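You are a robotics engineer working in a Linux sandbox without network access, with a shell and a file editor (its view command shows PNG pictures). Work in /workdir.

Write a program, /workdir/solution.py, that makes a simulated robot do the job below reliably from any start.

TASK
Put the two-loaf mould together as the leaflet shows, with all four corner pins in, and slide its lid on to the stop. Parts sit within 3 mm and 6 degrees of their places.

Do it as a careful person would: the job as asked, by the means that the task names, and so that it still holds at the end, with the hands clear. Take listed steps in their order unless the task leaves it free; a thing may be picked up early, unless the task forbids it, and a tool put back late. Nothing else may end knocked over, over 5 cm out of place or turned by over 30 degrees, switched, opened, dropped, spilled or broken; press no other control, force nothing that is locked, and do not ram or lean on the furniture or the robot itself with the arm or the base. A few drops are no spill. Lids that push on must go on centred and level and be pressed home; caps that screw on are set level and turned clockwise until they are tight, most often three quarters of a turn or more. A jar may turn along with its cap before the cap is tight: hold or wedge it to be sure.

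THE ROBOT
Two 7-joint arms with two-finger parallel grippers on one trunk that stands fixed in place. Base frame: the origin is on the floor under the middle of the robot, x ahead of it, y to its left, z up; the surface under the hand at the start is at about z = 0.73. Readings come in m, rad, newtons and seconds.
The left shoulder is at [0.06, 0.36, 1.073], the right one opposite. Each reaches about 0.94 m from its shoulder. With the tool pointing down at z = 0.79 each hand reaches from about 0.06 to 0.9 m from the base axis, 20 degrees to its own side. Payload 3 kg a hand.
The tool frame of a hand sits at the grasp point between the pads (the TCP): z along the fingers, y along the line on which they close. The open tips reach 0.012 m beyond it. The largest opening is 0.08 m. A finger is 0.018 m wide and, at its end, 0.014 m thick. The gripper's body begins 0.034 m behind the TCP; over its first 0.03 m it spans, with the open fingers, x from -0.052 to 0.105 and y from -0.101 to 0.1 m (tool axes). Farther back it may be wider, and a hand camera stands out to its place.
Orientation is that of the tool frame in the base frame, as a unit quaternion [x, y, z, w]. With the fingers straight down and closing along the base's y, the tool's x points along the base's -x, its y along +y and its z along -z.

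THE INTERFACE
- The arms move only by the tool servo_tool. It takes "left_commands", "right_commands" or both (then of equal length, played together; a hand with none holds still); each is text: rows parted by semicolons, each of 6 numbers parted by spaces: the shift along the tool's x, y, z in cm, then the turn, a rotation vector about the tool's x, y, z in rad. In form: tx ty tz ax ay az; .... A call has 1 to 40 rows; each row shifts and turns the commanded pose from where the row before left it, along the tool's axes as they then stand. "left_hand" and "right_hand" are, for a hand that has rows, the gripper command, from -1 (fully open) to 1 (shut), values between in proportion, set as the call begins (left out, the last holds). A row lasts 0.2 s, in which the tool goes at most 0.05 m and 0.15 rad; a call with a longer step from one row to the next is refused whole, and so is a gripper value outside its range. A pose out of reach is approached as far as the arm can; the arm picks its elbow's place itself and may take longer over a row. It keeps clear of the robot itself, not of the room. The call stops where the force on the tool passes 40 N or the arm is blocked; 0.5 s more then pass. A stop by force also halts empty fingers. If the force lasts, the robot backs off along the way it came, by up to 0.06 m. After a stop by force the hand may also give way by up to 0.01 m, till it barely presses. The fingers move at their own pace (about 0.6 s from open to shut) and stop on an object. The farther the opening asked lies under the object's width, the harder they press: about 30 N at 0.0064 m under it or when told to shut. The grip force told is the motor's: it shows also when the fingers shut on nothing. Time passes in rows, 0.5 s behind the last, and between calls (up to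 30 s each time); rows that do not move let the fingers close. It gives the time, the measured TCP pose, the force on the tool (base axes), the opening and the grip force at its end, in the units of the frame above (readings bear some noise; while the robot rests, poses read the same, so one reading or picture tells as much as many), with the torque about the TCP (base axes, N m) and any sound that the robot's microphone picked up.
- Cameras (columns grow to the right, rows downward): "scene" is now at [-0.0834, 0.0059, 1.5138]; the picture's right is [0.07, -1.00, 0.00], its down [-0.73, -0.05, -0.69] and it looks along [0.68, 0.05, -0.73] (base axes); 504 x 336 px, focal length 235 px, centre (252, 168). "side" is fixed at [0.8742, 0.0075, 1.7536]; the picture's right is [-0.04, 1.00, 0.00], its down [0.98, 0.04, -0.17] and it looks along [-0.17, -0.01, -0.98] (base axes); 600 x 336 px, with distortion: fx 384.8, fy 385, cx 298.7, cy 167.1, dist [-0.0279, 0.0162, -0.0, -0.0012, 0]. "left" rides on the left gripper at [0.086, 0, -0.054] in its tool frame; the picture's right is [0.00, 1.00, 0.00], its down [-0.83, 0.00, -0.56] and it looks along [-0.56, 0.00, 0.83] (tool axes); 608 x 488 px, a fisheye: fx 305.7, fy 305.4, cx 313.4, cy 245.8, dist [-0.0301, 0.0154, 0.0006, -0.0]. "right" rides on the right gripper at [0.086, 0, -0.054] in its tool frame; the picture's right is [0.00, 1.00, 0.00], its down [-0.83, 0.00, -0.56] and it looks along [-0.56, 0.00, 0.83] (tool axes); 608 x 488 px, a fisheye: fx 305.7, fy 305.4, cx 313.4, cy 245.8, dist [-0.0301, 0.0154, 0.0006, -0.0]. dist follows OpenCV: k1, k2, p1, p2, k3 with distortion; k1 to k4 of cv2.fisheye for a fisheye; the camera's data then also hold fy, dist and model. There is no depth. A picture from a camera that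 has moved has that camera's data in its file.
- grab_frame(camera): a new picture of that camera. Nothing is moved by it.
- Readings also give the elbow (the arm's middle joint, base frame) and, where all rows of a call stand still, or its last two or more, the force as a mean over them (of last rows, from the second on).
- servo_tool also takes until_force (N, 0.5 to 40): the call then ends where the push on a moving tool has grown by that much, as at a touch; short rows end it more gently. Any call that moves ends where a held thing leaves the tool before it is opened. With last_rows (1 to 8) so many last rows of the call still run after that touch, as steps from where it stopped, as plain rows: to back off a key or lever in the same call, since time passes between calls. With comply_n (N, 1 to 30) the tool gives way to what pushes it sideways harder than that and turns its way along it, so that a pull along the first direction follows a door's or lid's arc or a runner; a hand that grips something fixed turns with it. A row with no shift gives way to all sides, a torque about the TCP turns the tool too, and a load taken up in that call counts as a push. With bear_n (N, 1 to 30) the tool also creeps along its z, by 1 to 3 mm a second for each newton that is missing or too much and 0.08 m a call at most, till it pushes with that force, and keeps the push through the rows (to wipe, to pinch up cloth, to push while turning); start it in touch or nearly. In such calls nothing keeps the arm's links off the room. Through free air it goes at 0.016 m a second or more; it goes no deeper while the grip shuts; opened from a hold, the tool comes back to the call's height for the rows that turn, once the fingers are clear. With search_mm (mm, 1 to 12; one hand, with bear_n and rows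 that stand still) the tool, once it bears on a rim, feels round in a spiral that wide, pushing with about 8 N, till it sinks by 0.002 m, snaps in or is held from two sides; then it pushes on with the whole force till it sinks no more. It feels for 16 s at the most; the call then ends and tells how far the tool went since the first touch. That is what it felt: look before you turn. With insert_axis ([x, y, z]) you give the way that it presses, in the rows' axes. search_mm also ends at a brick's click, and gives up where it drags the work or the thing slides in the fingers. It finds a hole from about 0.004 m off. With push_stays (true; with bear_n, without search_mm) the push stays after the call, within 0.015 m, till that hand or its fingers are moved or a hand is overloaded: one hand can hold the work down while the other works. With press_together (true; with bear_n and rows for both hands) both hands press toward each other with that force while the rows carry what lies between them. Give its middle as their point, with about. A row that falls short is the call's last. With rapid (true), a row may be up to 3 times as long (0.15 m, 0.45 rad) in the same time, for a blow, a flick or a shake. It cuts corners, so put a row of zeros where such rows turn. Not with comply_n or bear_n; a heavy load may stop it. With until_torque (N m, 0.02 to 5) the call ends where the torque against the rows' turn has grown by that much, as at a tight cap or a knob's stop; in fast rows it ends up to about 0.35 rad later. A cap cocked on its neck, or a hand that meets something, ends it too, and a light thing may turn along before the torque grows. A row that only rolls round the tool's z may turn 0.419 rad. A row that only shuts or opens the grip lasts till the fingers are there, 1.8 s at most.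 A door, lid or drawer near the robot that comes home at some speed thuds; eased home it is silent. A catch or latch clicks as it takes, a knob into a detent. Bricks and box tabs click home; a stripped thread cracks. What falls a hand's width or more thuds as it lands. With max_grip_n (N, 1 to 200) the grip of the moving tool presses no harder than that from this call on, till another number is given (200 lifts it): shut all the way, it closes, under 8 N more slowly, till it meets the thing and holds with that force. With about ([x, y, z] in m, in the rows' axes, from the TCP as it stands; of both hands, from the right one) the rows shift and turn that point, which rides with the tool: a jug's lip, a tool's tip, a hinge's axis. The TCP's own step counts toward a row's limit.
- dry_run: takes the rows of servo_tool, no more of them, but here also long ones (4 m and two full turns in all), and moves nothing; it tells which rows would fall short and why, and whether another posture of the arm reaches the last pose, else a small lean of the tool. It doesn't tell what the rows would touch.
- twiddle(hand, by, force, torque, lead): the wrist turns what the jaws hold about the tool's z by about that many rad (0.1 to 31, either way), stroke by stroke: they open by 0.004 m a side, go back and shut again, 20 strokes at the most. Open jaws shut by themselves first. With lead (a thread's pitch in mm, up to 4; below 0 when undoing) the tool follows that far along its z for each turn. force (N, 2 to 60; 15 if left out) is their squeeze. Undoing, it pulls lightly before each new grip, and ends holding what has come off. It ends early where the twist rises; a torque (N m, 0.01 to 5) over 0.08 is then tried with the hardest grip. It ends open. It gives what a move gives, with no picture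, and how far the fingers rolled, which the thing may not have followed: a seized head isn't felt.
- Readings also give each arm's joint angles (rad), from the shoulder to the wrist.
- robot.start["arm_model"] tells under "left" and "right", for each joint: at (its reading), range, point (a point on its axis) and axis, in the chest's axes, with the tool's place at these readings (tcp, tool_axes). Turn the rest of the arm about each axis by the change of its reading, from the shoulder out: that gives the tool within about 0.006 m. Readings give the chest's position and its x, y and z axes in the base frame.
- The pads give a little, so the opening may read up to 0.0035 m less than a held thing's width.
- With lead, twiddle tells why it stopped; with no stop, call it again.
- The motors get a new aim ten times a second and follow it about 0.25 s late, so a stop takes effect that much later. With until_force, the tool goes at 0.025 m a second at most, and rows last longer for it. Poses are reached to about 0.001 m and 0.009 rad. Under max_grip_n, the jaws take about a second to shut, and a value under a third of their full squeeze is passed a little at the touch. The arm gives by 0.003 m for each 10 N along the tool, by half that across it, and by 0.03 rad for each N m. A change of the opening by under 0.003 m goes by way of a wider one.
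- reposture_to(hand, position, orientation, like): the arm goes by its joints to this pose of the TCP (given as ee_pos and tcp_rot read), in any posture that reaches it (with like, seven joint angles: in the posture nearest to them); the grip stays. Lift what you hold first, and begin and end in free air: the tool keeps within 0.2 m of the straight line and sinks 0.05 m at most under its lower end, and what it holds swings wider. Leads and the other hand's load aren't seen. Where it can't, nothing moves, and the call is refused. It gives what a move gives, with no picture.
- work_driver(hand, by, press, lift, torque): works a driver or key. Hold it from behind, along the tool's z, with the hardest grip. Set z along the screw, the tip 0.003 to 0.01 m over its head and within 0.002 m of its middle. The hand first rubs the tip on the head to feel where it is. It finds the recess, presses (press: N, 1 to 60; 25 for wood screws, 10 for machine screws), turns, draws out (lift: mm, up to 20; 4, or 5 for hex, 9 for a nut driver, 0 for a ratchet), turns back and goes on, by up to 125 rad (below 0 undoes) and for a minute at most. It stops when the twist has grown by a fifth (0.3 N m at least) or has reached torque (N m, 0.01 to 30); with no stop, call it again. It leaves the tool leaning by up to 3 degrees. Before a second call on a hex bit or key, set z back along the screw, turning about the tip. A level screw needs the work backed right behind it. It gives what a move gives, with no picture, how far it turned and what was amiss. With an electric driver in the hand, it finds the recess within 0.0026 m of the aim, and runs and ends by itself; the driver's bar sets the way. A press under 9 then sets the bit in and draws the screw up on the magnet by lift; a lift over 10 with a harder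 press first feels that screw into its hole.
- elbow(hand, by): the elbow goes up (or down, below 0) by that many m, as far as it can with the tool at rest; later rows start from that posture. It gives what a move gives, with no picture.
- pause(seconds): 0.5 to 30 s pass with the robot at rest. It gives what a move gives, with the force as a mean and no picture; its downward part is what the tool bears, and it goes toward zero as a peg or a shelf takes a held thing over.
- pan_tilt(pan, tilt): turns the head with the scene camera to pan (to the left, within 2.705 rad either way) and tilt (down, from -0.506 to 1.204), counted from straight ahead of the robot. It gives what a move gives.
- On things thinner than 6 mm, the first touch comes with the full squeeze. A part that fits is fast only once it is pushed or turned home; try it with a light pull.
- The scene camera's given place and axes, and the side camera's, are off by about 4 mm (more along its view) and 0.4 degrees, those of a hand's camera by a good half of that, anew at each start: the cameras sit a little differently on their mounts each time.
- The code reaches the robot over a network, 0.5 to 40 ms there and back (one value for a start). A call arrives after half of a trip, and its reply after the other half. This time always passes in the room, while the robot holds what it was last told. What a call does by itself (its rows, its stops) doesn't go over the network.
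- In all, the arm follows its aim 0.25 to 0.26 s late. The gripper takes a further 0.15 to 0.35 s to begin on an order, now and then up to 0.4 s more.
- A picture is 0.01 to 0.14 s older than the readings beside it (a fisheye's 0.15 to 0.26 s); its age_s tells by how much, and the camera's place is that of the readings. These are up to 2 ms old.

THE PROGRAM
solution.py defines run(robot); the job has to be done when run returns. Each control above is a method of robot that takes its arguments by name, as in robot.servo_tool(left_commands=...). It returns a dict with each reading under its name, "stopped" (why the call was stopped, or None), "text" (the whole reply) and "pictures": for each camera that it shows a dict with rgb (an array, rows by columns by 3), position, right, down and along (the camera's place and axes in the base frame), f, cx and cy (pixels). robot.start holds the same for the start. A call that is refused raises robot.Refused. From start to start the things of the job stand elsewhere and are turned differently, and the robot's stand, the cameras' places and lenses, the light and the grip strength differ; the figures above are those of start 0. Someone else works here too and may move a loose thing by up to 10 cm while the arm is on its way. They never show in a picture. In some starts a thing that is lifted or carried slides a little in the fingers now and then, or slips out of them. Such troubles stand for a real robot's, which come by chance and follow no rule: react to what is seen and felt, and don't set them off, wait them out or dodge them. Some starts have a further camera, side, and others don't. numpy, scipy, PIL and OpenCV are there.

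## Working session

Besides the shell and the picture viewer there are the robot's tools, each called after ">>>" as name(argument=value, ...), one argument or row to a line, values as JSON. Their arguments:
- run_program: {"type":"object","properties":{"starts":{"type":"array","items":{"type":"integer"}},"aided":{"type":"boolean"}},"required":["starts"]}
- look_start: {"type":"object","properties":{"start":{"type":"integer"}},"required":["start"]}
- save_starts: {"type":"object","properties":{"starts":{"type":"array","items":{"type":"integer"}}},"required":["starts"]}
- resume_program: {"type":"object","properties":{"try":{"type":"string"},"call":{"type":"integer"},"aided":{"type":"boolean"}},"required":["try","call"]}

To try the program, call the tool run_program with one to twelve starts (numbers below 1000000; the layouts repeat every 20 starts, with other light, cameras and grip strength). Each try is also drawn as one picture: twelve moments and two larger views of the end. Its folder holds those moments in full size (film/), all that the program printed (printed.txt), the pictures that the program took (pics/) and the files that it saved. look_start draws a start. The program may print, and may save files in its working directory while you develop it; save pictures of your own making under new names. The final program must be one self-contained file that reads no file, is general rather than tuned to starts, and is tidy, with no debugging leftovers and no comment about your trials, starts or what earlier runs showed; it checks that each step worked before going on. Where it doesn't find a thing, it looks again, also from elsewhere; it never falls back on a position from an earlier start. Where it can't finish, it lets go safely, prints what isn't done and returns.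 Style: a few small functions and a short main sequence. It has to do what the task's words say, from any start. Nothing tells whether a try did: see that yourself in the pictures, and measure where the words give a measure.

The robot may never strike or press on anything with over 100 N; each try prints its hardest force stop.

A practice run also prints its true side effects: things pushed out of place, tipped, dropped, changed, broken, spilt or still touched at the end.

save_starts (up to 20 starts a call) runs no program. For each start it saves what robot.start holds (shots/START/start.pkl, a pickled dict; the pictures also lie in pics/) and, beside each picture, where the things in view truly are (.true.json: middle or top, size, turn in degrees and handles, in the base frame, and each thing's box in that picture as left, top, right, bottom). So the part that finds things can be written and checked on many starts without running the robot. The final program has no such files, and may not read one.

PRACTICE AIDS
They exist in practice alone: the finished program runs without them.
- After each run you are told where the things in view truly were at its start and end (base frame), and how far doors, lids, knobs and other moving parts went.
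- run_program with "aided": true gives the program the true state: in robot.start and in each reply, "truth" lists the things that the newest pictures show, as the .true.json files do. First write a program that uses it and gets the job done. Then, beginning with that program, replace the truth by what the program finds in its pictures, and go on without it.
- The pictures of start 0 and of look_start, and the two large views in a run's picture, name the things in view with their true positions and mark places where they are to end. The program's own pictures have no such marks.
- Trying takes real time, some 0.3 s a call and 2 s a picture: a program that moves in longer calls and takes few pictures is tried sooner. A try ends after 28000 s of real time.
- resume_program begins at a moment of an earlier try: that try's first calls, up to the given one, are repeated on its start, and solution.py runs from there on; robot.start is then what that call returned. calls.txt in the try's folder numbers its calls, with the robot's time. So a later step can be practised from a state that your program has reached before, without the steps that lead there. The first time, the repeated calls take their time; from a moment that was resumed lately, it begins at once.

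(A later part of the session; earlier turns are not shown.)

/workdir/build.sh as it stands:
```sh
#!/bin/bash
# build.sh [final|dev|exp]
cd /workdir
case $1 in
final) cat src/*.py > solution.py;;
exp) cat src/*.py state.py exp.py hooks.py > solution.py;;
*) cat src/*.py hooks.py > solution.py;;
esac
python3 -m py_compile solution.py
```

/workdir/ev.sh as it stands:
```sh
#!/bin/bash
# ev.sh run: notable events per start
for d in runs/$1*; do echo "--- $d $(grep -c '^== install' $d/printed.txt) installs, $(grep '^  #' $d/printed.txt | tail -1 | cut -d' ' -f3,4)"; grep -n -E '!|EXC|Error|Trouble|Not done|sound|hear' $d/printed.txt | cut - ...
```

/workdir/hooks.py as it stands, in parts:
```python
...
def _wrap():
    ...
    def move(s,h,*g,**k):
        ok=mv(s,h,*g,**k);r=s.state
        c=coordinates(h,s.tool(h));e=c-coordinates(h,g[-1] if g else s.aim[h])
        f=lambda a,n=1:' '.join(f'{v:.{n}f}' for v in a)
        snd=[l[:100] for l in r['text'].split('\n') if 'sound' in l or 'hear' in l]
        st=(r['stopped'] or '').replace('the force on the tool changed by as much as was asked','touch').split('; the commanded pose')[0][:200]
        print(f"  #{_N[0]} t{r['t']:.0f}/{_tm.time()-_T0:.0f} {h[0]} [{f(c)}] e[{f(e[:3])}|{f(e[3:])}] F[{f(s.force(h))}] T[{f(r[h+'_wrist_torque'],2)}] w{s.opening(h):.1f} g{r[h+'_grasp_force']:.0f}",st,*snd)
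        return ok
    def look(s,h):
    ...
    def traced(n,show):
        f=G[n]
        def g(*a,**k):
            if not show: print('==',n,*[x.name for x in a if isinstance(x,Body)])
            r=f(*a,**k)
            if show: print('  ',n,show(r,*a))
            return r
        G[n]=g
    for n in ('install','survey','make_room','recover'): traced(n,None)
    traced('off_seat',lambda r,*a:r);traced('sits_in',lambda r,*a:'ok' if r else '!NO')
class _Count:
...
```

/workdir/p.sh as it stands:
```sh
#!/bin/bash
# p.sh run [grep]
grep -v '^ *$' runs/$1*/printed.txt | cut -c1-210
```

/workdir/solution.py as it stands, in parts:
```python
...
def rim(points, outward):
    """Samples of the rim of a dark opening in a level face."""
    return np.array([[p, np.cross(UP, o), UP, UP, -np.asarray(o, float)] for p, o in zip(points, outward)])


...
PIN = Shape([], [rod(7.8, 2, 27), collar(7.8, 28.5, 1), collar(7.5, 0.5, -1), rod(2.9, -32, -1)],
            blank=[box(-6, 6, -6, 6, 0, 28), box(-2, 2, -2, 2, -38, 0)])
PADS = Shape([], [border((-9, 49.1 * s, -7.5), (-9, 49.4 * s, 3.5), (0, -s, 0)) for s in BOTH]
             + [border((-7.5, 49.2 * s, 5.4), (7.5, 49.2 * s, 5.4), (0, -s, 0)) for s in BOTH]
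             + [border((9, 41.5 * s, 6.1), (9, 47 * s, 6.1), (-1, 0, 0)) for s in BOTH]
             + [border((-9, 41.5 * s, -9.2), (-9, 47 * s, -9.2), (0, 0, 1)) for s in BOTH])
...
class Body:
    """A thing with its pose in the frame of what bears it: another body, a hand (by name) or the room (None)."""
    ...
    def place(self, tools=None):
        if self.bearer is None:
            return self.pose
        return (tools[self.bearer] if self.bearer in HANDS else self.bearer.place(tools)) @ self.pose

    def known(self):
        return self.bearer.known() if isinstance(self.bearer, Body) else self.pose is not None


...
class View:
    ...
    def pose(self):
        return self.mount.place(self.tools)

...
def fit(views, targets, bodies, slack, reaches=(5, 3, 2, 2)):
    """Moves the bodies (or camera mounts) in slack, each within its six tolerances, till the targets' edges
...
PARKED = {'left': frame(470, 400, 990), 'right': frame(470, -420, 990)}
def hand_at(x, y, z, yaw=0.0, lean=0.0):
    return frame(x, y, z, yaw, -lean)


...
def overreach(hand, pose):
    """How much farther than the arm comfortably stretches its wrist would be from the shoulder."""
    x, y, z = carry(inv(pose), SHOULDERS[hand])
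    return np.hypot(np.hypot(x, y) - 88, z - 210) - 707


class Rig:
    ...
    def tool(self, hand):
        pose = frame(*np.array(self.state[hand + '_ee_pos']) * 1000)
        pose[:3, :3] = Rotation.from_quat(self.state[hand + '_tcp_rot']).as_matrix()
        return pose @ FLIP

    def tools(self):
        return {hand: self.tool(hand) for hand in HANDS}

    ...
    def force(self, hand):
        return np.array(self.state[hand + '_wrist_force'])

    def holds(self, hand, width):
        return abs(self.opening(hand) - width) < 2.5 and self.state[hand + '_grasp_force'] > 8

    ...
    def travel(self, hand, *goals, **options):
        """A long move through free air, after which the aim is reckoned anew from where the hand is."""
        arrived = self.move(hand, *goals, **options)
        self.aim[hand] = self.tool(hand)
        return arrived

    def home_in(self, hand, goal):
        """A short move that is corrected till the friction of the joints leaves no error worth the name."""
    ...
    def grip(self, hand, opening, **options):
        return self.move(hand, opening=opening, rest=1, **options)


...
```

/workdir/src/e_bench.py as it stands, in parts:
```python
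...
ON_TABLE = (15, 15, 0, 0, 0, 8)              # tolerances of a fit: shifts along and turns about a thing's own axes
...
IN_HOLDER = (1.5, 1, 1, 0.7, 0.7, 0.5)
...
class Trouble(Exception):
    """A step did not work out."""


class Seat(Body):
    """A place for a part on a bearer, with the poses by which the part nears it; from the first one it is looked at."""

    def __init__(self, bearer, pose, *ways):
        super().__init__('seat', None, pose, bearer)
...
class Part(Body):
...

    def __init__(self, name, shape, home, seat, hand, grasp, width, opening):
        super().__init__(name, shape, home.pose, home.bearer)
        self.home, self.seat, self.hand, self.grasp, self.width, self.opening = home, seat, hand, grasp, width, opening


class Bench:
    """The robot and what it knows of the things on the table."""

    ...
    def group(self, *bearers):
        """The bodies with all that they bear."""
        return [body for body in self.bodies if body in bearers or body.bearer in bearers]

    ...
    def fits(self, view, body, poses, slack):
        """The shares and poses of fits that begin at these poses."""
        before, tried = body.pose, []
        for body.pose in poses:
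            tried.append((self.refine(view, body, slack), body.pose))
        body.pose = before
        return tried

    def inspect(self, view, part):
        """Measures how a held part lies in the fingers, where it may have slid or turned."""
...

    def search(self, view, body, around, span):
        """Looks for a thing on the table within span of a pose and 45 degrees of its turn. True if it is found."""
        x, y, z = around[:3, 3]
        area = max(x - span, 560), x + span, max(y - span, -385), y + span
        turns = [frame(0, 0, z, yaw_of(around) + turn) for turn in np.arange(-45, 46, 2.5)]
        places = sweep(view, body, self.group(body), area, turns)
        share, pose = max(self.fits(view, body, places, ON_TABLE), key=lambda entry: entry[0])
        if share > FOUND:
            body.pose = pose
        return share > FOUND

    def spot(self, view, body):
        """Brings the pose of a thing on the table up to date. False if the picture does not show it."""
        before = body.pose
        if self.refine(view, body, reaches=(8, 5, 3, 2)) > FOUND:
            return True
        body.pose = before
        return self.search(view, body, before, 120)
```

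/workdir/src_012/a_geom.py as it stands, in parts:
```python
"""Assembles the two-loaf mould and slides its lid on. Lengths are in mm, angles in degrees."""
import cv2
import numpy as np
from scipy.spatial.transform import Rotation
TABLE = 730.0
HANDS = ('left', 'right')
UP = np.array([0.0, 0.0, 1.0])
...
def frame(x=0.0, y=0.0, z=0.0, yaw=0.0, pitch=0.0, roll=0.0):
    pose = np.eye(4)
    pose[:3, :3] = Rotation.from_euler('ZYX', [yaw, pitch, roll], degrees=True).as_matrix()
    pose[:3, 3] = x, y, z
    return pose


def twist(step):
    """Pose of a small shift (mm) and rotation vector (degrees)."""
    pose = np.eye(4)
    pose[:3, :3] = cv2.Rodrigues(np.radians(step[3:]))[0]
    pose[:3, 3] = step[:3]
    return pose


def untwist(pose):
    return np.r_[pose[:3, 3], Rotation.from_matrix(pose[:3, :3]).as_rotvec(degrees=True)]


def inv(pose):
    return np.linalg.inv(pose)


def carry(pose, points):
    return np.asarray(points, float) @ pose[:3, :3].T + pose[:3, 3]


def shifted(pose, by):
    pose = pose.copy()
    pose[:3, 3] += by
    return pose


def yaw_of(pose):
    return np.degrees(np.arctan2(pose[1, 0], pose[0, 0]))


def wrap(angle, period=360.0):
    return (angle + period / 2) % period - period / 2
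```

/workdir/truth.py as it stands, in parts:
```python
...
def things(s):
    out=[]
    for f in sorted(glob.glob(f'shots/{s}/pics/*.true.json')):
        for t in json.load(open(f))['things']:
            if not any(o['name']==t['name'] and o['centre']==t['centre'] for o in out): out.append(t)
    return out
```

```bash
cd /workdir && cat exp.py | head -60; ./p.sh 014_start7 | sed -n 1,75p | cut -c1-170
```

```text
def run(robot):
    b=Bench(robot);rig=b.rig;h='left'
    hop(rig,'right',PARKED['right'])
    survey(b,h,140,{b.rack:(0,0)})
    parts=[b.parts[2],b.parts[8]];n=0
    for k in range(16):
        if not parts: break
        p=parts[k%len(parts)];g=p.grasp.copy();g[2,3]=44
        close_in(b,h,b.rack,lambda:shifted(p.place()@g,60*UP),opening=20) if k<2 else hop(rig,h,shifted(p.place()@g,45*UP))
        goal=p.place()@g
        rig.home_in(h,shifted(goal,42*UP));rig.move(h,goal,step=8);rig.grip(h,0,max_grip_n=100)
        p.pose,p.bearer=inv(g),h;out=[]
        for z in ((45,110) if k%4<2 else (8,16,24,32,45,70,110)):
            rig.move(h,shifted(goal,z*UP),step=11);out.append(f'{z}:{rig.opening(h):.1f}')
            if not rig.holds(h,4): break
        if rig.holds(h,4):
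            rig.move(h,shifted(goal,(0,-150,110)),shifted(goal,40*UP));out.append(f'carry:{rig.opening(h):.1f}')
        print('RES',k,p.name,*out,rig.state['stopped'])
        if rig.holds(h,4):
            hold_over(b,p,p.home);push_in(rig,p,p.home);let_go(b,p,p.home.pose,b.rack)
        else:
            rig.grip(h,20);p.pose,p.bearer=p.home.pose,b.rack
            hop(rig,h,shifted(goal,70*UP))
            ok=sits_in(b,locate(b,h,b.rack),p,p.home);print('RES   back in the slot',ok)
            if not ok:
                parts.remove(p)
                for v in overlook(rig,h,p.place(),opening=80): pass
== survey
  #1 t2/2 r [690.8 -170.8 981.4 -0.0 0.2 -0.1] e[0.8 -0.8 1.4|-0.0 0.2 -0.1] F[0.3 0.1 0.5] T[0.00 0.04 0.02] w80.0 g0 
  shot 0 right #3
    refine base 0.89 [ 0.53 -1.72  0.    0.    0.   -0.03] -> [ 855.2   -76.06 -105.03]
    refine base 0.38 [-2.11  4.13  0.    0.    0.    2.11] -> [ 852.6   -75.43 -107.89]
    refine base 0.90 [-0.08  1.19  0.    0.    0.   -7.53] -> [ 855.2   -76.07 -105.03]
    refine base 0.28 [ 3.   -0.75  0.    0.    0.   -0.38] -> [ 852.05  -75.4  -115.38]
    refine lid 0.96 [-0.7   0.76  0.    0.    0.    0.87] -> [ 668.92 -114.52 -104.13]
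    refine lid 0.38 [-0.9  0.2  0.   0.   0.  -3.1] -> [ 668.28 -114.12  -98.1 ]
    refine lid 0.37 [-1.06 -0.4   0.    0.    0.    4.91] -> [ 668.09 -113.86 -110.09]
    refine lid 0.26 [-2.13  0.09  0.    0.    0.   -0.34] -> [ 840.06 -104.16 -117.84]
    refine pin holder 0.87 [ 0.36 -1.36  0.    0.    0.    0.8 ] -> [ 677.42 -290.34    3.3 ]
    refine pin holder 0.40 [-0.85 -0.52  0.    0.    0.    2.29] -> [ 676.11 -286.44   -2.71]
    refine pin holder 0.38 [-0.49 -0.48  0.    0.    0.    0.66] -> [ 676.6  -286.56   10.66]
    refine pin holder 0.34 [ 0.81  1.17  0.    0.    0.   -0.03] -> [ 674.43 -272.64   17.47]
  #4 t8/15 r [470.3 -419.4 987.2 0.2 -0.3 0.5] e[0.3 0.6 -2.8|0.2 -0.3 0.5] F[0.4 -0.1 -1.0] T[-0.06 0.00 0.02] w80.0 g0 
== survey
  #5 t10/18 l [689.8 140.6 982.3 0.0 0.0 0.0] e[-0.2 0.6 2.3|0.0 0.0 0.0] F[-0.2 -0.1 0.2] T[-0.03 -0.04 0.02] w79.9 g0 
  shot 1 left #7
    refine rack 0.85 [ 0.38  1.04  0.    0.    0.   -0.01] -> [737.43 202.02  -2.51]
    refine rack 0.24 [ 0.32  0.38  0.    0.    0.   -0.21] -> [746.38 210.32 -10.21]
    refine rack 0.25 [ 0.42  0.65  0.    0.    0.   -0.45] -> [731.36 192.68   4.55]
    refine rack 0.24 [2.26 0.12 0.   0.   0.   0.38] -> [745.21 173.53 -14.62]
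== make_room
  #8 t16/31 l [669.8 -113.4 907.6 -14.2 -7.8 0.2] e[0.9 1.4 -2.4|-0.1 0.2 0.2] F[0.3 0.5 0.4] T[-0.03 0.02 0.03] w61.8 g0 
  #9 t21/38 l [667.3 -116.7 817.1 -14.2 -7.9 -0.1] e[-1.6 -1.9 -0.4|-0.0 0.1 -0.1] F[-0.3 -0.4 -0.2] T[0.00 0.00 -0.02] w61.8 g0 
  shot 2 left #11
      TRUE loaf mould leaflet [1093.   -8.  863.] yaw -95.0 tilt 0
    refine lid 0.80 [-0.14 -0.38  0.    0.    0.   -0.02] -> [ 668.61 -114.54 -104.14]
  #12 t25/46 l [666.8 -116.5 787.1 -14.2 -7.9 -0.1] e[-1.8 -2.0 -0.4|-0.0 0.1 -0.1] F[0.0 -0.1 -0.4] T[-0.02 -0.01 0.00] w61.8 g0 
  #13 t25/47 l [667.9 -115.8 787.4 -14.1 -8.4 -0.0] e[-0.7 -1.3 -0.1|0.1 -0.4 -0.0] F[-0.1 -0.1 0.9] T[-0.01 0.01 -0.02] w61.8 g0 
  #14 t26/48 l [667.8 -114.7 787.3 -14.2 -7.9 -0.1] e[-0.8 -0.2 -0.2|-0.0 0.1 -0.1] F[-0.8 -0.5 0.1] T[-0.03 -0.04 0.02] w61.8 g0 
  #15 t27/49 l [669.0 -114.9 787.5 -14.2 -7.9 -0.1] e[0.4 -0.4 0.0|-0.0 0.1 -0.1] F[-0.5 -0.5 -0.9] T[0.03 0.03 -0.03] w61.8 g0 
  #16 t29/52 l [669.1 -115.5 758.5 -14.2 -7.9 -0.1] e[0.5 -1.0 1.0|-0.0 0.1 -0.1] F[-0.6 1.4 0.3] T[-0.01 0.02 -0.01] w61.8 g0 
  #17 t30/56 l [669.0 -115.4 758.5 -14.0 -8.0 -0.1] e[0.4 -0.9 1.0|0.1 0.0 -0.1] F[0.3 0.2 0.3] T[-0.19 0.16 0.04] w44.1 g35 
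  #18 t32/60 l [669.4 -115.0 802.2 -14.2 -7.9 -0.1] e[0.8 -0.5 -0.3|-0.0 0.1 -0.1] F[0.9 0.0 -3.2] T[0.04 0.02 0.00] w44.1 g35 
  #19 t35/68 l [661.9 229.9 912.1 -0.2 -7.8 -0.2] e[1.3 -0.1 2.1|-0.2 0.2 -0.2] F[-0.4 -0.4 -3.1] T[0.00 0.02 0.03] w44.1 g35 
  #20 t36/72 l [659.9 230.0 878.7 0.4 -8.3 -0.1] e[-0.7 0.0 -1.8|0.4 -0.3 -0.1] F[0.2 -1.3 -3.2] T[0.02 -0.05 -0.01] w44.1 g35 
  #21 t40/81 r [824.5 -70.8 908.7 -15.1 -15.1 -0.5] e[-1.7 -2.2 -1.3|-0.1 -0.1 -0.5] F[0.2 0.3 1.2] T[0.02 0.05 0.03] w59.8 g0 
  #22 t45/91 r [827.8 -67.5 804.8 -14.8 -14.9 0.4] e[1.6 1.1 -1.2|0.2 0.1 0.4] F[-0.9 -0.1 -0.4] T[-0.04 0.00 0.01] w59.8 g0 
  shot 3 right #24
      TRUE black sliding lid [660. 230. 868.] yaw -90.0 tilt 0
    refine base 0.90 [0.08 0.11 0.   0.   0.   0.05] -> [ 855.27  -76.49 -104.94]
  #25 t48/99 r [827.6 -67.7 768.0 -14.8 -14.9 0.3] e[1.3 1.1 -2.0|0.2 0.1 0.3] F[0.2 -0.2 -0.2] T[-0.03 0.01 0.00] w59.8 g0 
  #26 t49/100 r [826.6 -67.2 769.9 -14.6 -14.9 -0.2] e[0.3 1.6 -0.1|0.4 0.1 -0.2] F[0.0 0.5 -0.2] T[0.00 -0.02 -0.02] w59.8 g0 
  #27 t50/101 r [826.9 -69.2 770.5 -15.3 -14.9 0.3] e[0.6 -0.4 0.5|-0.4 0.1 0.3] F[-0.6 0.7 -0.8] T[0.02 0.03 0.05] w59.8 g0 
  #28 t50/102 r [826.6 -68.6 770.1 -15.1 -14.9 0.2] e[0.3 0.2 0.1|-0.2 0.1 0.2] F[-0.7 -0.7 -0.8] T[-0.01 0.00 0.00] w59.8 g0 
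  #29 t52/105 r [827.2 -68.8 760.1 -15.1 -14.9 0.1] e[0.9 -0.0 6.1|-0.1 0.1 0.1] F[0.1 0.1 0.3] T[0.01 -0.02 0.02] w59.8 g0 stopped in row 5 (right hand): touch
  #30 t54/110 r [815.0 -65.7 759.0 -14.6 -15.5 -0.1] e[1.3 -0.3 4.9|0.3 -0.5 -0.1] F[0.5 -1.7 9.1] T[0.03 -0.04 -0.04] w60.0 g0 
  #31 t58/121 r [591.0 -36.6 758.5 0.0 -15.4 0.0] e[2.0 -2.0 4.4|0.0 -0.4 -0.0] F[5.2 -0.5 6.7] T[-0.14 -0.06 -0.11] w60.0 g0 
  #32 t59/125 r [588.1 -33.7 818.8 0.2 -14.9 -0.0] e[-0.9 0.9 -1.3|0.2 0.1 -0.0] F[0.4 0.1 0.1] T[-0.02 -0.03 0.04] w60.0 g0 
  shot 4 right #34
      TRUE black mould base [631. -33. 738.] yaw -90.0 tilt 0
    refine base 0.86 [-1.68 -0.89  0.    0.    0.    0.13] -> [631.11 -32.96 -89.87]
  #35 t63/136 r [469.5 -417.7 992.9 0.3 -0.2 0.1] e[-0.5 2.3 2.9|0.3 -0.2 0.1] F[0.2 0.6 -0.3] T[0.01 0.03 0.02] w60.0 g0 
  #36 t65/140 l [765.1 -33.7 908.9 0.3 -8.3 -0.0] e[2.5 0.9 -1.1|0.3 -0.3 -0.0] F[0.7 0.1 -2.3] T[-0.01 -0.02 -0.02] w44.1 g34 
  #37 t71/149 l [760.6 -33.6 778.1 0.4 -8.3 -0.1] e[-2.0 1.0 -0.4|0.4 -0.3 -0.1] F[-0.1 0.1 -3.9] T[-0.01 0.02 -0.01] w44.1 g35 
  #38 t74/154 l [760.6 -35.0 758.5 0.4 -8.3 -0.1] e[-2.0 -0.4 5.0|0.4 -0.3 -0.1] F[0.5 -0.1 -3.1] T[0.03 0.01 -0.01] w44.1 g35 stopped in row 7 (left hand): touch
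  #39 t75/156 l [760.7 -35.1 758.7 0.4 -8.3 -0.1] e[0.1 -0.1 0.2|0.0 0.0 0.0] F[-0.3 0.0 0.0] T[-0.03 0.02 0.00] w62.1 g0 
  #40 t76/158 l [760.7 -34.5 819.0 0.4 -8.3 -0.1] e[0.0 0.6 0.3|0.0 0.0 0.0] F[-0.2 -0.7 0.4] T[-0.01 0.02 0.01] w62.1 g0 
== install near side
  #41 t79/161 l [743.7 260.4 910.5 -3.0 0.2 -0.3] e[3.3 -0.2 0.5|-0.5 0.2 -0.3] F[-0.5 -0.5 -0.3] T[0.03 0.01 -0.03] w29.7 g0 
  #42 t81/164 l [738.9 261.8 860.4 -2.4 0.2 0.5] e[-1.5 1.2 -0.2|0.1 0.2 0.5] F[-0.1 0.0 -0.2] T[0.00 0.03 -0.02] w29.7 g0 
  shot 5 left #44
      TRUE black sliding lid [760. -35. 747.] yaw -90.0 tilt 0
      TRUE brass thumb nut [765. 480. 750.] yaw -90.0 tilt 0
    refine rack 0.83 [ 0.08  0.45  0.    0.    0.   -0.15] -> [737.94 202.6   -2.67]
  #45 t85/170 l [739.0 262.1 830.7 -2.4 0.2 0.5] e[-1.7 1.1 0.1|0.3 0.2 0.5] F[0.7 -1.0 0.0] T[0.00 0.00 0.00] w29.7 g0 
  #46 t86/171 l [739.6 260.9 830.9 -2.6 -0.1 0.0] e[-1.1 -0.1 0.3|0.0 -0.1 0.0] F[0.3 -0.9 0.3] T[-0.01 0.01 -0.01] w29.7 g0 
  #47 t86/172 l [740.8 261.0 830.6 -2.6 -0.1 0.1] e[0.1 -0.0 0.0|0.0 -0.1 0.1] F[-0.4 0.9 -0.3] T[0.02 0.01 0.00] w29.7 g0 
  #48 t88/174 l [740.5 261.2 800.1 -2.6 -0.1 0.1] e[-0.2 0.2 -0.5|0.0 -0.1 0.1] F[-0.4 0.9 -1.3] T[-0.02 0.02 0.00] w29.7 g0 
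  #49 t89/177 l [740.6 261.2 800.3 -2.6 -0.1 0.1] e[-0.1 0.2 -0.3|0.0 -0.1 0.1] F[0.5 1.2 0.6] T[0.05 0.24 -0.02] w8.9 g35 
  #50 t91/180 l [741.0 261.3 844.7 -2.6 -0.1 0.1] e[0.3 0.3 -0.9|0.0 -0.1 0.1] F[0.4 -0.3 -1.2] T[0.02 0.02 0.02] w8.9 g35 
  #51 t94/189 l [588.5 -33.6 910.9 -89.7 -0.1 -0.1] e[-1.1 -0.6 0.9|0.2 0.0 -0.1] F[-1.4 0.1 -1.5] T[0.00 -0.04 0.00] w8.9 g35 
  #52 t98/199 l [590.7 -32.4 827.3 -90.1 -0.1 -0.1] e[1.1 0.6 -1.4|-0.2 0.0 -0.1] F[0.6 -0.3 -1.6] T[0.00 0.00 0.01] w8.9 g35 
```

```bash
cd /workdir && ./p.sh 014_start7 | awk '/== install lid/{f=1} f' | cut -c1-170; ls runs | tail -30
```

```text
== install lid
  #244 t398/801 l [471.8 397.2 986.8 -0.1 -0.2 0.3] e[1.8 -2.8 -3.2|-0.1 -0.2 0.3] F[-0.5 -0.3 -0.3] T[0.01 -0.03 -0.03] w19.6 g0 
  #245 t404/806 r [760.7 -32.6 908.2 180.5 -0.1 0.6] e[-1.3 2.0 -1.8|0.5 -0.1 0.6] F[0.5 -1.3 0.4] T[-0.02 0.02 -0.03] w62.5 g0 
  #246 t408/810 r [762.9 -35.0 817.1 179.8 -0.1 -0.3] e[0.9 -0.4 -0.4|-0.2 -0.1 -0.3] F[0.0 0.3 1.0] T[-0.01 0.02 0.00] w62.5 g0 
  shot 32 right #248
    refine lid 0.46 [0.17 0.31 0.   0.   0.   0.37] -> [762.31 -34.81 -89.63]
    refine lid 0.83 [0.24 0.59 0.   0.   0.   0.15] -> [759.59 -34.89 -89.85]
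    refine lid 0.13 [-0.27 -1.89  0.    0.    0.   -0.83] -> [772.1  -34.63 -83.33]
    refine lid 0.30 [ 0.21 -1.12  0.    0.    0.    1.03] -> [760.86 -34.71 -96.47]
    refine lid 0.10 [-0.07 -0.99  0.    0.    0.    1.27] -> [ 776.05  -37.36 -101.23]
  #249 t411/814 r [760.5 -34.8 786.5 179.8 -0.0 -0.3] e[0.9 0.1 -1.0|-0.4 -0.0 -0.3] F[0.8 0.3 0.2] T[-0.01 -0.03 0.03] w62.5 g0 
  #250 t412/815 r [760.2 -34.8 787.5 179.8 -0.1 -0.3] e[0.6 0.1 0.0|-0.4 -0.1 -0.3] F[-1.0 0.1 -1.3] T[0.02 0.00 -0.02] w62.5 g0 
  #251 t413/816 r [759.4 -34.7 787.3 180.3 -0.1 0.2] e[-0.2 0.2 -0.2|0.2 -0.1 0.2] F[-0.8 -0.8 -0.4] T[0.00 0.01 0.00] w62.5 g0 
  #252 t415/818 r [759.6 -34.7 757.8 180.3 -0.1 0.2] e[0.0 0.2 0.3|0.2 -0.1 0.2] F[0.2 0.8 -0.3] T[0.03 0.01 0.00] w62.5 g0 
  #253 t416/821 r [759.6 -34.7 757.8 180.3 -0.0 0.1] e[0.0 0.2 0.3|0.2 -0.0 0.1] F[0.0 0.6 -0.5] T[0.21 -0.08 0.01] w44.0 g35 
  #254 t418/823 r [758.7 -35.7 802.1 180.3 -0.1 0.2] e[-0.9 -0.8 -0.4|0.2 -0.1 0.2] F[0.2 0.2 -2.9] T[0.05 -0.03 0.03] w44.0 g35 
  #255 t420/827 r [631.8 -254.4 909.6 180.3 0.1 0.1] e[-0.6 0.3 -0.4|0.1 0.1 0.1] F[0.4 -0.2 -3.0] T[-0.01 0.01 -0.01] w44.0 g35 
  #256 t423/831 r [633.4 -255.0 856.9 180.3 0.1 0.2] e[1.0 -0.3 0.8|0.1 0.1 0.2] F[0.3 0.2 -2.3] T[-0.03 -0.02 0.02] w44.0 g35 
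  shot 33 right #258
      TRUE black sliding lid [ 634. -256.  846.] yaw -90.0 tilt 0
    refine base 0.74 [-0.48 -0.83  0.    0.    0.    0.03] -> [630.49 -34.22 -89.69]
    refine lid 0.89 [-0.06  0.45  0.46 -0.06  0.04  0.01] -> 
  HELD lid [-0.47 -0.05  0.46 -0.04 -0.06  0.01]
  #259 t426/837 r [632.7 -255.0 840.2 180.3 0.1 0.2] e[1.5 -0.7 -0.4|0.0 0.1 0.2] F[0.6 -0.6 -3.6] T[0.04 0.00 -0.01] w44.0 g35 
  #260 t426/839 r [631.1 -254.9 841.3 180.3 0.1 0.2] e[-0.1 -0.6 0.7|0.0 0.1 0.2] F[-0.1 0.1 -3.9] T[-0.03 0.02 0.02] w44.0 g35 
  #261 t427/840 r [631.1 -254.2 840.2 180.3 0.1 -0.3] e[-0.1 0.1 -0.4|0.0 0.1 -0.4] F[0.7 -0.1 -3.3] T[-0.01 -0.02 -0.02] w44.0 g35 
  #262 t428/841 r [631.2 -248.1 840.4 180.3 0.1 -0.3] e[0.0 0.2 -0.2|0.0 0.1 -0.4] F[0.2 0.7 -2.1] T[0.04 -0.01 -0.01] w44.0 g35 
  #263 t431/854 r [630.5 -239.0 840.0 180.0 0.1 -0.2] e[-0.6 -6.7 -0.6|-0.3 0.1 -0.3] F[-0.6 -0.9 -2.4] T[0.02 0.02 0.06] w44.0 g35 stopped in row 11 (right hand): touch
   off_seat [204.65  -0.63   4.67   0.06   0.27  -0.3 ]
  #264 t432/860 r [631.9 -240.0 840.1 180.6 -0.0 0.3] e[0.7 0.4 -0.5|0.3 -0.1 0.3] F[0.3 1.0 -3.5] T[0.01 0.01 0.03] w44.0 g35 
   off_seat [205.84   0.73   4.76  -0.06  -0.3    0.27]
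  #265 t434/871 r [632.2 -240.6 835.1 180.7 0.0 -0.1] e[1.0 -0.2 2.8|0.4 -0.1 -0.2] F[0.1 0.0 -3.0] T[-0.01 0.01 -0.01] w44.0 g35 stopped in row 9 (right hand): touch
   off_seat [206.29   1.02  -0.24  -0.06   0.16   0.39]
  #266 t435/876 r [631.2 -240.3 835.7 180.2 -0.0 0.2] e[0.0 0.1 0.3|-0.1 -0.1 0.2] F[-0.4 -0.7 -2.2] T[0.13 -0.02 0.02] w44.0 g35 
   off_seat [206.1    0.03   0.36  -0.06  -0.19  -0.07]
  #267 t437/893 r [631.4 -218.9 835.7 180.2 -0.0 0.2] e[0.4 0.4 0.3|-0.1 -0.1 0.2] F[-0.3 1.1 -1.9] T[0.26 -0.06 0.05] w44.0 g34 
   off_seat [184.7    0.34   0.36  -0.06  -0.19  -0.07]
  #268 t446/952 r [628.9 -32.9 835.2 180.2 -0.0 0.3] e[-1.1 -4.6 -0.2|-0.1 -0.1 0.3] F[-2.1 -4.2 6.0] T[0.66 0.09 0.19] w44.0 g35 stopped in row 39 (right hand): touch
   off_seat [-1.27 -1.14 -0.14 -0.06 -0.3  -0.07]
  #269 t447/960 r [628.8 -32.9 835.3 180.1 -0.0 0.3] e[-0.1 0.0 0.1|-0.1 0.0 0.0] F[-0.2 0.0 0.1] T[0.04 -0.01 -0.01] w61.8 g0 
  #270 t449/962 r [629.3 -33.1 894.2 180.1 -0.0 0.3] e[0.5 -0.2 -1.1|0.0 0.0 0.0] F[-0.1 0.1 -0.1] T[-0.02 0.00 0.01] w61.8 g0 
  shot 34 right #272
      TRUE black sliding lid [630. -33. 825.] yaw -90.0 tilt 0
    refine base 0.62 [-0.87  0.69  0.    0.    0.   -0.18] -> [631.17 -33.34 -89.87]
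    refine lid 0.69 [-0.09  0.03  0.46 -0.98  0.08 -0.14] -> 
   seated ok
  #273 t456/969 r [472.2 -420.8 987.0 -0.3 -0.3 0.1] e[2.2 -0.8 -3.0|-0.3 -0.3 0.1] F[0.0 -0.4 0.3] T[-0.02 -0.02 0.01] w61.8 g0 
003_start0
004_start0
005_start0
006_start0
007_start0
008_start0
009_start0
010_start0
010_start3
010_start4
011_start3
012_start0
012_start1
012_start2
012_start3
012_start4
012_start5
013_start0
014_start0
014_start2
014_start6
014_start7
014_start8
014_start9
015_start0
015_start10
015_start11
015_start12
015_start2
015_start9
```

```bash
cd /workdir && cp -r src src_015 && cat > src/f_job.py <<'EOF'
# ---------------------------------------------------------------- getting about and finding things

TRAVEL = 910.0      # the height of the fingers at which what they carry clears everything


def hop(rig, hand, goal, **options):
    """Goes up, over and, ready to stop at a touch, down to the goal."""
    here = rig.aim[hand]
    near = np.linalg.norm((goal - here)[:2, 3]) < 12 and abs(wrap(yaw_of(goal) - yaw_of(here))) < 18
    above = [shifted(pose, max(TRAVEL - pose[2, 3], 0) * UP) for pose in (here, goal)]
    arrived = near or rig.travel(hand, *above, **options)
    if arrived and (near or goal[2, 3] < TRAVEL):
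        arrived = rig.move(hand, goal, step=5, until_force=12, **options)
    require(arrived, f'the {hand} hand was stopped on its way')


def rise(rig, hand, by):
    rig.aim[hand] = rig.tool(hand)
    rig.move(hand, shifted(rig.aim[hand], by * UP), step=12)


def park(rig, hand):
    if np.linalg.norm((rig.tool(hand) - PARKED[hand])[:3, 3]) > 20:
        hop(rig, hand, PARKED[hand])


def overlook(rig, hand, place, **options):
    """Pictures of a place on the table from well above it, from one vantage point after another."""
    for dx, dy in ((-70, 0), (-140, 70), (-140, -70)):
        hop(rig, hand, hand_at(np.clip(place[0, 3] + dx, 520, 700), place[1, 3] + dy, 980), **options)
        yield rig.look(hand)


def survey(bench, hand, y, things):
    """Finds the things (given with their height and rough turn) around y, and how the hand's camera sits."""
    mount, pads, views = bench.rig.mounts[hand], Body('pads', PADS, np.eye(4), hand), []
    for view in overlook(bench.rig, hand, frame(760, y), opening=80):
        views.append(view)
        fit(views, [pads], [], {mount: (3, 3, 3, 0.05, 0.05, 0.05)}, (10, 7, 5, 3, 2))
        missing = [thing.name for thing, (z, yaw) in things.items()
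                   if not thing.known() and not bench.search(view, thing, frame(760, y, TABLE + z, yaw), 200)]
        if not missing:
            slack = {mount: (1, 1, 1, 0.15, 0.15, 0.15)} | {thing: ON_TABLE for thing in things}
            fit(views, [pads, *bench.group(*things)], bench.bodies, slack, (4, 3, 2))
            return
    raise Trouble(f'the {missing[0]} was not found')


def locate(bench, hand, thing):
    """Measures where a thing is now, from further up if the hand does not see it from where it is."""
    view = bench.rig.look(hand)
    if bench.spot(view, thing):
        return view
    for view in overlook(bench.rig, hand, thing.pose):
        if bench.spot(view, thing):
            return view
    raise Trouble(f'the {thing.name} was not found')


def close_in(bench, hand, thing, goal, **options):
    """Brings the hand to goal(), a pose reckoned from the thing, till a picture from there confirms that pose."""
    for _ in range(5):
        hop(bench.rig, hand, goal(), **options)
        view = locate(bench, hand, thing)
        if np.linalg.norm((goal() - bench.rig.tool(hand))[:3, 3]) < 8:
            return view
    raise Trouble(f'the {hand} hand did not get to the {thing.name}')


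# ---------------------------------------------------------------- handling parts

def leaning(hand, part, upright, places):
    """The grasp with the least lean at which the hand reaches the part at all the places, its body clear of it."""
    grasps = [shifted(upright, max(part.shape.top - 27 + 0.4 * abs(lean) - upright[2, 3], 0) * UP)
              @ hand_at(0, 0, 0, 0, lean) for lean in sorted(range(-26, 27, 2), key=abs)]
    return min(grasps, key=lambda grasp: max(0, *(overreach(hand, place @ grasp) for place in places)))


def hover(bench, hand, part, upright, destination):
    """Brings the open fingers over a part. Returns the picture from there and the grasp to take it with."""
    def grasp():
        return leaning(hand, part, upright, [part.place(), destination])

    return close_in(bench, hand, part.bearer or part, lambda: shifted(part.place() @ grasp(), 60 * UP),
                    opening=part.opening), grasp()


def pick(bench, hand, part, upright, destination):
    """Takes a part from where it stands, with a grasp that also reaches its destination."""
    rig, grasp = bench.rig, hover(bench, hand, part, upright, destination)[1]
    goal = part.place() @ grasp
    require(rig.home_in(hand, shifted(goal, 30 * UP)) and rig.move(hand, goal, step=5, until_force=8),
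            f'the fingers met something on their way to the {part.name}')
    require(any(rig.grip(hand, 0, max_grip_n=100) for _ in range(3)) and rig.holds(hand, part.width),
            f'the {part.name} was missed')
    off = untwist(inv(goal) @ rig.tool(hand)) * ((0, 0, 1, 0, 0, 0) if part.shape is PIN else (1, 0, 1, 0, 1, 0))
    part.pose, part.bearer = inv(grasp @ twist(off)), hand
    require(rig.move(hand, shifted(rig.aim[hand], 45 * UP), step=11) and rig.holds(hand, part.width),
            f'the {part.name} did not come along')


def let_go(rig, part, seat):
    hand, part.pose, part.bearer = part.bearer, seat.pose, seat.bearer
    rig.grip(hand, part.opening)
    rise(rig, hand, 60)


def tool_for(part, seat, way):
    """The pose of the hand at which the part that it holds is this far from the seat."""
    return seat.place() @ way @ inv(part.pose)


def lead(rig, part, seat, *ways, **options):
    """Moves the held part through poses reckoned from the seat. Returns how far from the seat it ends, in x, y, z."""
    rig.move(part.bearer, *[tool_for(part, seat, way) for way in ways], **options)
    require(rig.holds(part.bearer, part.width), f'the {part.name} slipped out')
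    return (inv(seat.place()) @ part.place(rig.tools()))[:3, 3]


def hold_over(bench, part, seat):
    """Brings the carried part to the start of its way into the seat, and measures both of them in one picture."""
    rig, hand = bench.rig, part.bearer
    view = close_in(bench, hand, seat.bearer, lambda: tool_for(part, seat, seat.ways[0]))
    require(rig.holds(hand, part.width), f'the {part.name} slipped out')
    bench.inspect(view, part)
    require(rig.home_in(hand, tool_for(part, seat, seat.ways[1])), f'the {part.name} met something above its place')


def push_in(rig, part, seat):
    """Lowers the part into the seat, and stirs it with a light push where it lands on a rim."""
    if seat.ways[2:]:
        lead(rig, part, seat, *seat.ways[2:], step=5, until_force=15)
        require(not rig.state['stopped'] and rig.home_in(part.bearer, tool_for(part, seat, seat.ways[-1])),
                f'the {part.name} caught on its way down')
    for low_enough, radius in ((1.5, 2), (5, 3.5), (5, None)):
        height = lead(rig, part, seat, frame(0, 0, -3), step=3, until_force=20)[2]
        if height < -1.5:
            height = lead(rig, part, seat, frame(0, 0, height - 4), step=2, until_force=10)[2]
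            require(rig.force(part.bearer)[2] > 2, f'the {part.name} met no floor')
        if height < low_enough:
            return
        if radius:
            circle = [frame(radius * np.cos(a), radius * np.sin(a), height - 3) for a in np.arange(13) * np.pi / 6]
            lead(rig, part, seat, frame(0, 0, height - 3), *circle, frame(0, 0, height - 3), until_force=20)
    raise Trouble(f'the {part.name} did not go in')


def slide_on(rig, lid, seat):
    """Feels for the ends of the lips with the lid's hooks, sinks the lid onto the walls and slides it to its stop."""
    def to(x, y, z, **options):
        return lead(rig, lid, seat, frame(x, y, z), **options)

    start, _, height = seat.ways[1][:3, 3]
    for y in (0, 1.5, -1.5, 0, 3, -3):
        rig.home_in(lid.bearer, tool_for(lid, seat, frame(start - 6, y, height)))
        x = to(198, y, height, step=1.2, until_force=3)[0] + 1.5
        to(x, y, height)
        z = to(x, y, -3, step=1, until_force=2.5)[2] + 0.3
        to(x, y, z)
        if to(185, y, z, step=2, until_force=5)[0] < 192:
            if any(to(-6, y, z + 0.7, step=5, until_force=9)[0] < 2 for _ in range(3)):
                return
        to(start - 6, y, z, step=5)
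    raise Trouble('the lid did not slide on')


def find_part(bench, hand, part):
    """Looks for a part that is not in the fingers: in the nearer of its two seats first, then in the other."""
    here = bench.rig.tool(hand)[:3, 3]
    for seat in sorted((part.seat, part.home), key=lambda seat: np.linalg.norm(seat.place()[:3, 3] - here)):
        part.pose, part.bearer = seat.pose, seat.bearer
        if seat.bearer is None:
            return locate(bench, hand, part)
        view, _ = hover(bench, hand, part, part.grasp, seat.place())
        if bench.sight(view, part, seat):
            return
    raise Trouble(f'the {part.name} is lost')


def recover(bench, hand, part):
    """Gets the hand clear after a step went wrong, and finds the part again if it is not held."""
    rig = bench.rig
    if part.bearer == hand and rig.holds(hand, part.width):
        return rise(rig, hand, 50)
    rig.grip(hand, part.opening)
    rise(rig, hand, 40)
    find_part(bench, hand, part)


def persist(step, remedy):
    """Repeats a step, with the remedy in between, till it works."""
    for _ in range(5):
        try:
            return step()
        except Trouble:
            remedy()
    return step()


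def set_down(rig, part, seat):
    """Lowers a held part onto a seat till it touches, and lets go."""
    hop(rig, part.bearer, tool_for(part, seat, frame(0, 0, 45)))
    lead(rig, part, seat, frame(0, 0, -8), step=4, until_force=8)
    let_go(rig, part, seat)


# ---------------------------------------------------------------- the job

def corners(body):
    low, high = body.shape.boxes[0]
    return carry(body.pose, [(x, y, 0) for x in (low[0], high[0]) for y in (low[1], high[1])])


def draw_base(bench, target):
    """Hooks the tips of the open fingers into the base's near slot and draws it to the target."""
    def hook(y, z):
        return hand_at(0, y, z, 90, 15)

    rig, base = bench.rig, bench.base
    close_in(bench, 'right', base, lambda: base.pose @ hook(-30, 60), opening=60)
    require(rig.home_in('right', base.pose @ hook(-30, 24)), 'the fingers met something above the base')
    rig.move('right', base.pose @ hook(-30, 8), step=4, until_force=6)
    z = rig.tool('right')[2, 3] - base.pose[2, 3]
    require(10.5 < z < 18, 'the fingers did not land on the base')
    rig.move('right', base.pose @ hook(-30, z - 5), base.pose @ hook(-43, z - 6), step=4)
    rig.move('right', target @ hook(-43, z - 6), step=12)
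    rig.move('right', target @ hook(-41, z + 6), target @ hook(-43, z + 60), step=25)
    base.pose = target
    locate(bench, 'right', base)
    require(np.linalg.norm((base.pose - target)[:3, 3]) < 12 and abs(yaw_of(inv(target) @ base.pose)) < 5,
            'the base could not be drawn within reach')


def make_room(bench):
    """Swaps the places of the lid and the base, whose far slot the hands do not reach where it lies."""
    def lift_lid():
        if lid.bearer != 'left':
            pick(bench, 'left', lid, lid.grasp @ frame(yaw=180), parking)
        hop(rig, 'left', frame(660, 230, 870, -90) @ inv(lid.pose))
        require(rig.holds('left', lid.width), 'the lid slipped out')

    rig, lid = bench.rig, bench.lid
    left, right = corners(bench.rack)[:, 1].min() - 131, corners(bench.block)[:, 1].max() + 131
    y = max(min(left - 22, -30), min((left + right) / 2, right + 22))
    parking, lid.home.pose = frame(762, y, TABLE + 8, -90), lid.pose
    persist(lift_lid, lambda: recover(bench, 'left', lid))
    persist(lambda: draw_base(bench, frame(632, y, TABLE + 16, -90)), lambda: rise(rig, 'right', 30))
    park(rig, 'right')
    lid.home.pose = parking
    set_down(rig, lid, lid.home)


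def install(bench, part):
    """Takes a part to its seat in the mould, till a picture shows it there."""
    def attempt():
        if part.in_place():
            return
        if part.bearer != part.hand:
            pick(bench, part.hand, part, part.grasp, part.seat.place())
        hold_over(bench, part, part.seat)
        (slide_on if part is bench.lid else push_in)(bench.rig, part, part.seat)
        let_go(bench.rig, part, part.seat)
        bench.sight(locate(bench, part.hand, bench.base), part, part.seat)
        require(part.in_place(), f'the {part.name} does not sit in its place')

    park(bench.rig, HANDS[part.hand == 'left'])
    persist(attempt, lambda: recover(bench, part.hand, part))


def withdraw(bench):
    """Puts back what the hands still hold, and takes them away from the work."""
    rig = bench.rig
    for hand in HANDS:
        with suppress(Trouble, rig.robot.Refused):
            for part in bench.parts:
                if part.bearer == hand and rig.holds(hand, part.width):
                    set_down(rig, part, part.home)
            park(rig, hand)


def run(robot):
    bench = Bench(robot)
    try:
        survey(bench, 'right', -170, {bench.base: (16, -90), bench.lid: (8, -90), bench.block: (0, 0)})
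        park(bench.rig, 'right')
        survey(bench, 'left', 140, {bench.rack: (0, 0)})
        make_room(bench)
        for part in bench.parts:
            install(bench, part)
    except (Trouble, robot.Refused) as trouble:
        print(f'Stopped: {trouble}. Not in place:', ', '.join(p.name for p in bench.parts if not p.in_place()))
    withdraw(bench)
EOF
python3 - <<'EOF'
import re
p='/workdir/src/a_geom.py';s=open(p).read()
s=s.replace('import cv2\n','from contextlib import suppress\n\nimport cv2\n')
open(p,'w').write(s)
p='/workdir/src/e_bench.py';s=open(p).read()
s=s.replace('''    """A step did not work out."""
''','''    """A step did not work out."""


def require(condition, otherwise):
    if not condition:
        raise Trouble(otherwise)
''')
s=s.replace('''width, opening


class Bench''','''width, opening

    def in_place(self):
        return self.pose is self.seat.pose


class Bench''')
s=s.replace('''    def search(self''','''    def sight(self, view, part, seat):
        """Looks for a part in a seat or standing proud of it, and notes which. False if the picture shows neither."""
        part.pose, part.bearer = seat.pose, seat.bearer
        for z in (0, 5, 10):
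            (share, pose), = self.fits(view, part, [seat.pose @ frame(0, 0, z)], IN_HOLDER)
            off = untwist(inv(seat.pose) @ pose)
            if share > 0.5:
                if abs(off[:3]).max() > 2.2 or abs(off[3:]).max() > 3:
                    part.pose = pose
                return True
        part.pose, part.bearer = part.home.pose, part.home.bearer
        return False

    def search(self''')
open(p,'w').write(s)
p='/workdir/hooks.py';s=open(p).read()
s=s.replace("""    traced('off_seat',lambda r,*a:r);traced('sits_in',lambda r,*a:'ok' if r else '!NO')""","""    traced('lead',lambda r,*a:r)
    sg=Bench.sight
    def sight(s,v,p,seat):
        r=sg(s,v,p,seat);print('   sight',p.name,('ok' if p.pose is seat.pose else '!PROUD') if r else '!NO');return r
    Bench.sight=sight""")
s=s.replace("'make_room','recover')","'make_room','recover','withdraw')")
open(p,'w').write(s)
EOF
sed -i 's/Not done|/Stopped:|/' ev.sh; ./build.sh dev && grep -n "fits(" solution.py
```

```text
545:    def fits(self, view, body, poses, slack):
560:        tried = self.fits(view, part, [part.pose], GRIPPED)
561:        tried += self.fits(view, part, [frame(0, 0, -z) @ part.pose for z in np.arange(-3, overlap, 3)], SLID)
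565:            tried += self.fits(view, part, slips, SLID_AND_TURNED)
574:            (share, pose), = self.fits(view, part, [seat.pose @ frame(0, 0, z)], IN_HOLDER)
589:        share, pose = max(self.fits(view, body, places, ON_TABLE), key=lambda entry: entry[0])
```

```bash
cd /workdir && python3 - <<'EOF'
p='/workdir/src/f_job.py';s=open(p).read()
s=s.replace('''    return close_in(bench, hand, part.bearer or part, lambda: shifted(part.place() @ grasp(), 60 * UP),
                    opening=part.opening), grasp()
''','''    def above():
        return shifted(part.place() @ grasp(), 60 * UP)

    view = close_in(bench, hand, part.bearer or part, above, opening=part.opening)
    return view, grasp()
''')
s=s.replace('''    rig, grasp = bench.rig, hover(bench, hand, part, upright, destination)[1]
    goal = part.place() @ grasp
''','''    _, grasp = hover(bench, hand, part, upright, destination)
    rig, goal = bench.rig, part.place() @ grasp
''')
s=s.replace("require(rig.force(part.bearer)[2] > 2, f'the","require(rig.state['stopped'] or rig.force(part.bearer)[2] > 2, f'the")
open(p,'w').write(s)
EOF
./build.sh dev
```

```text
(no output)
```

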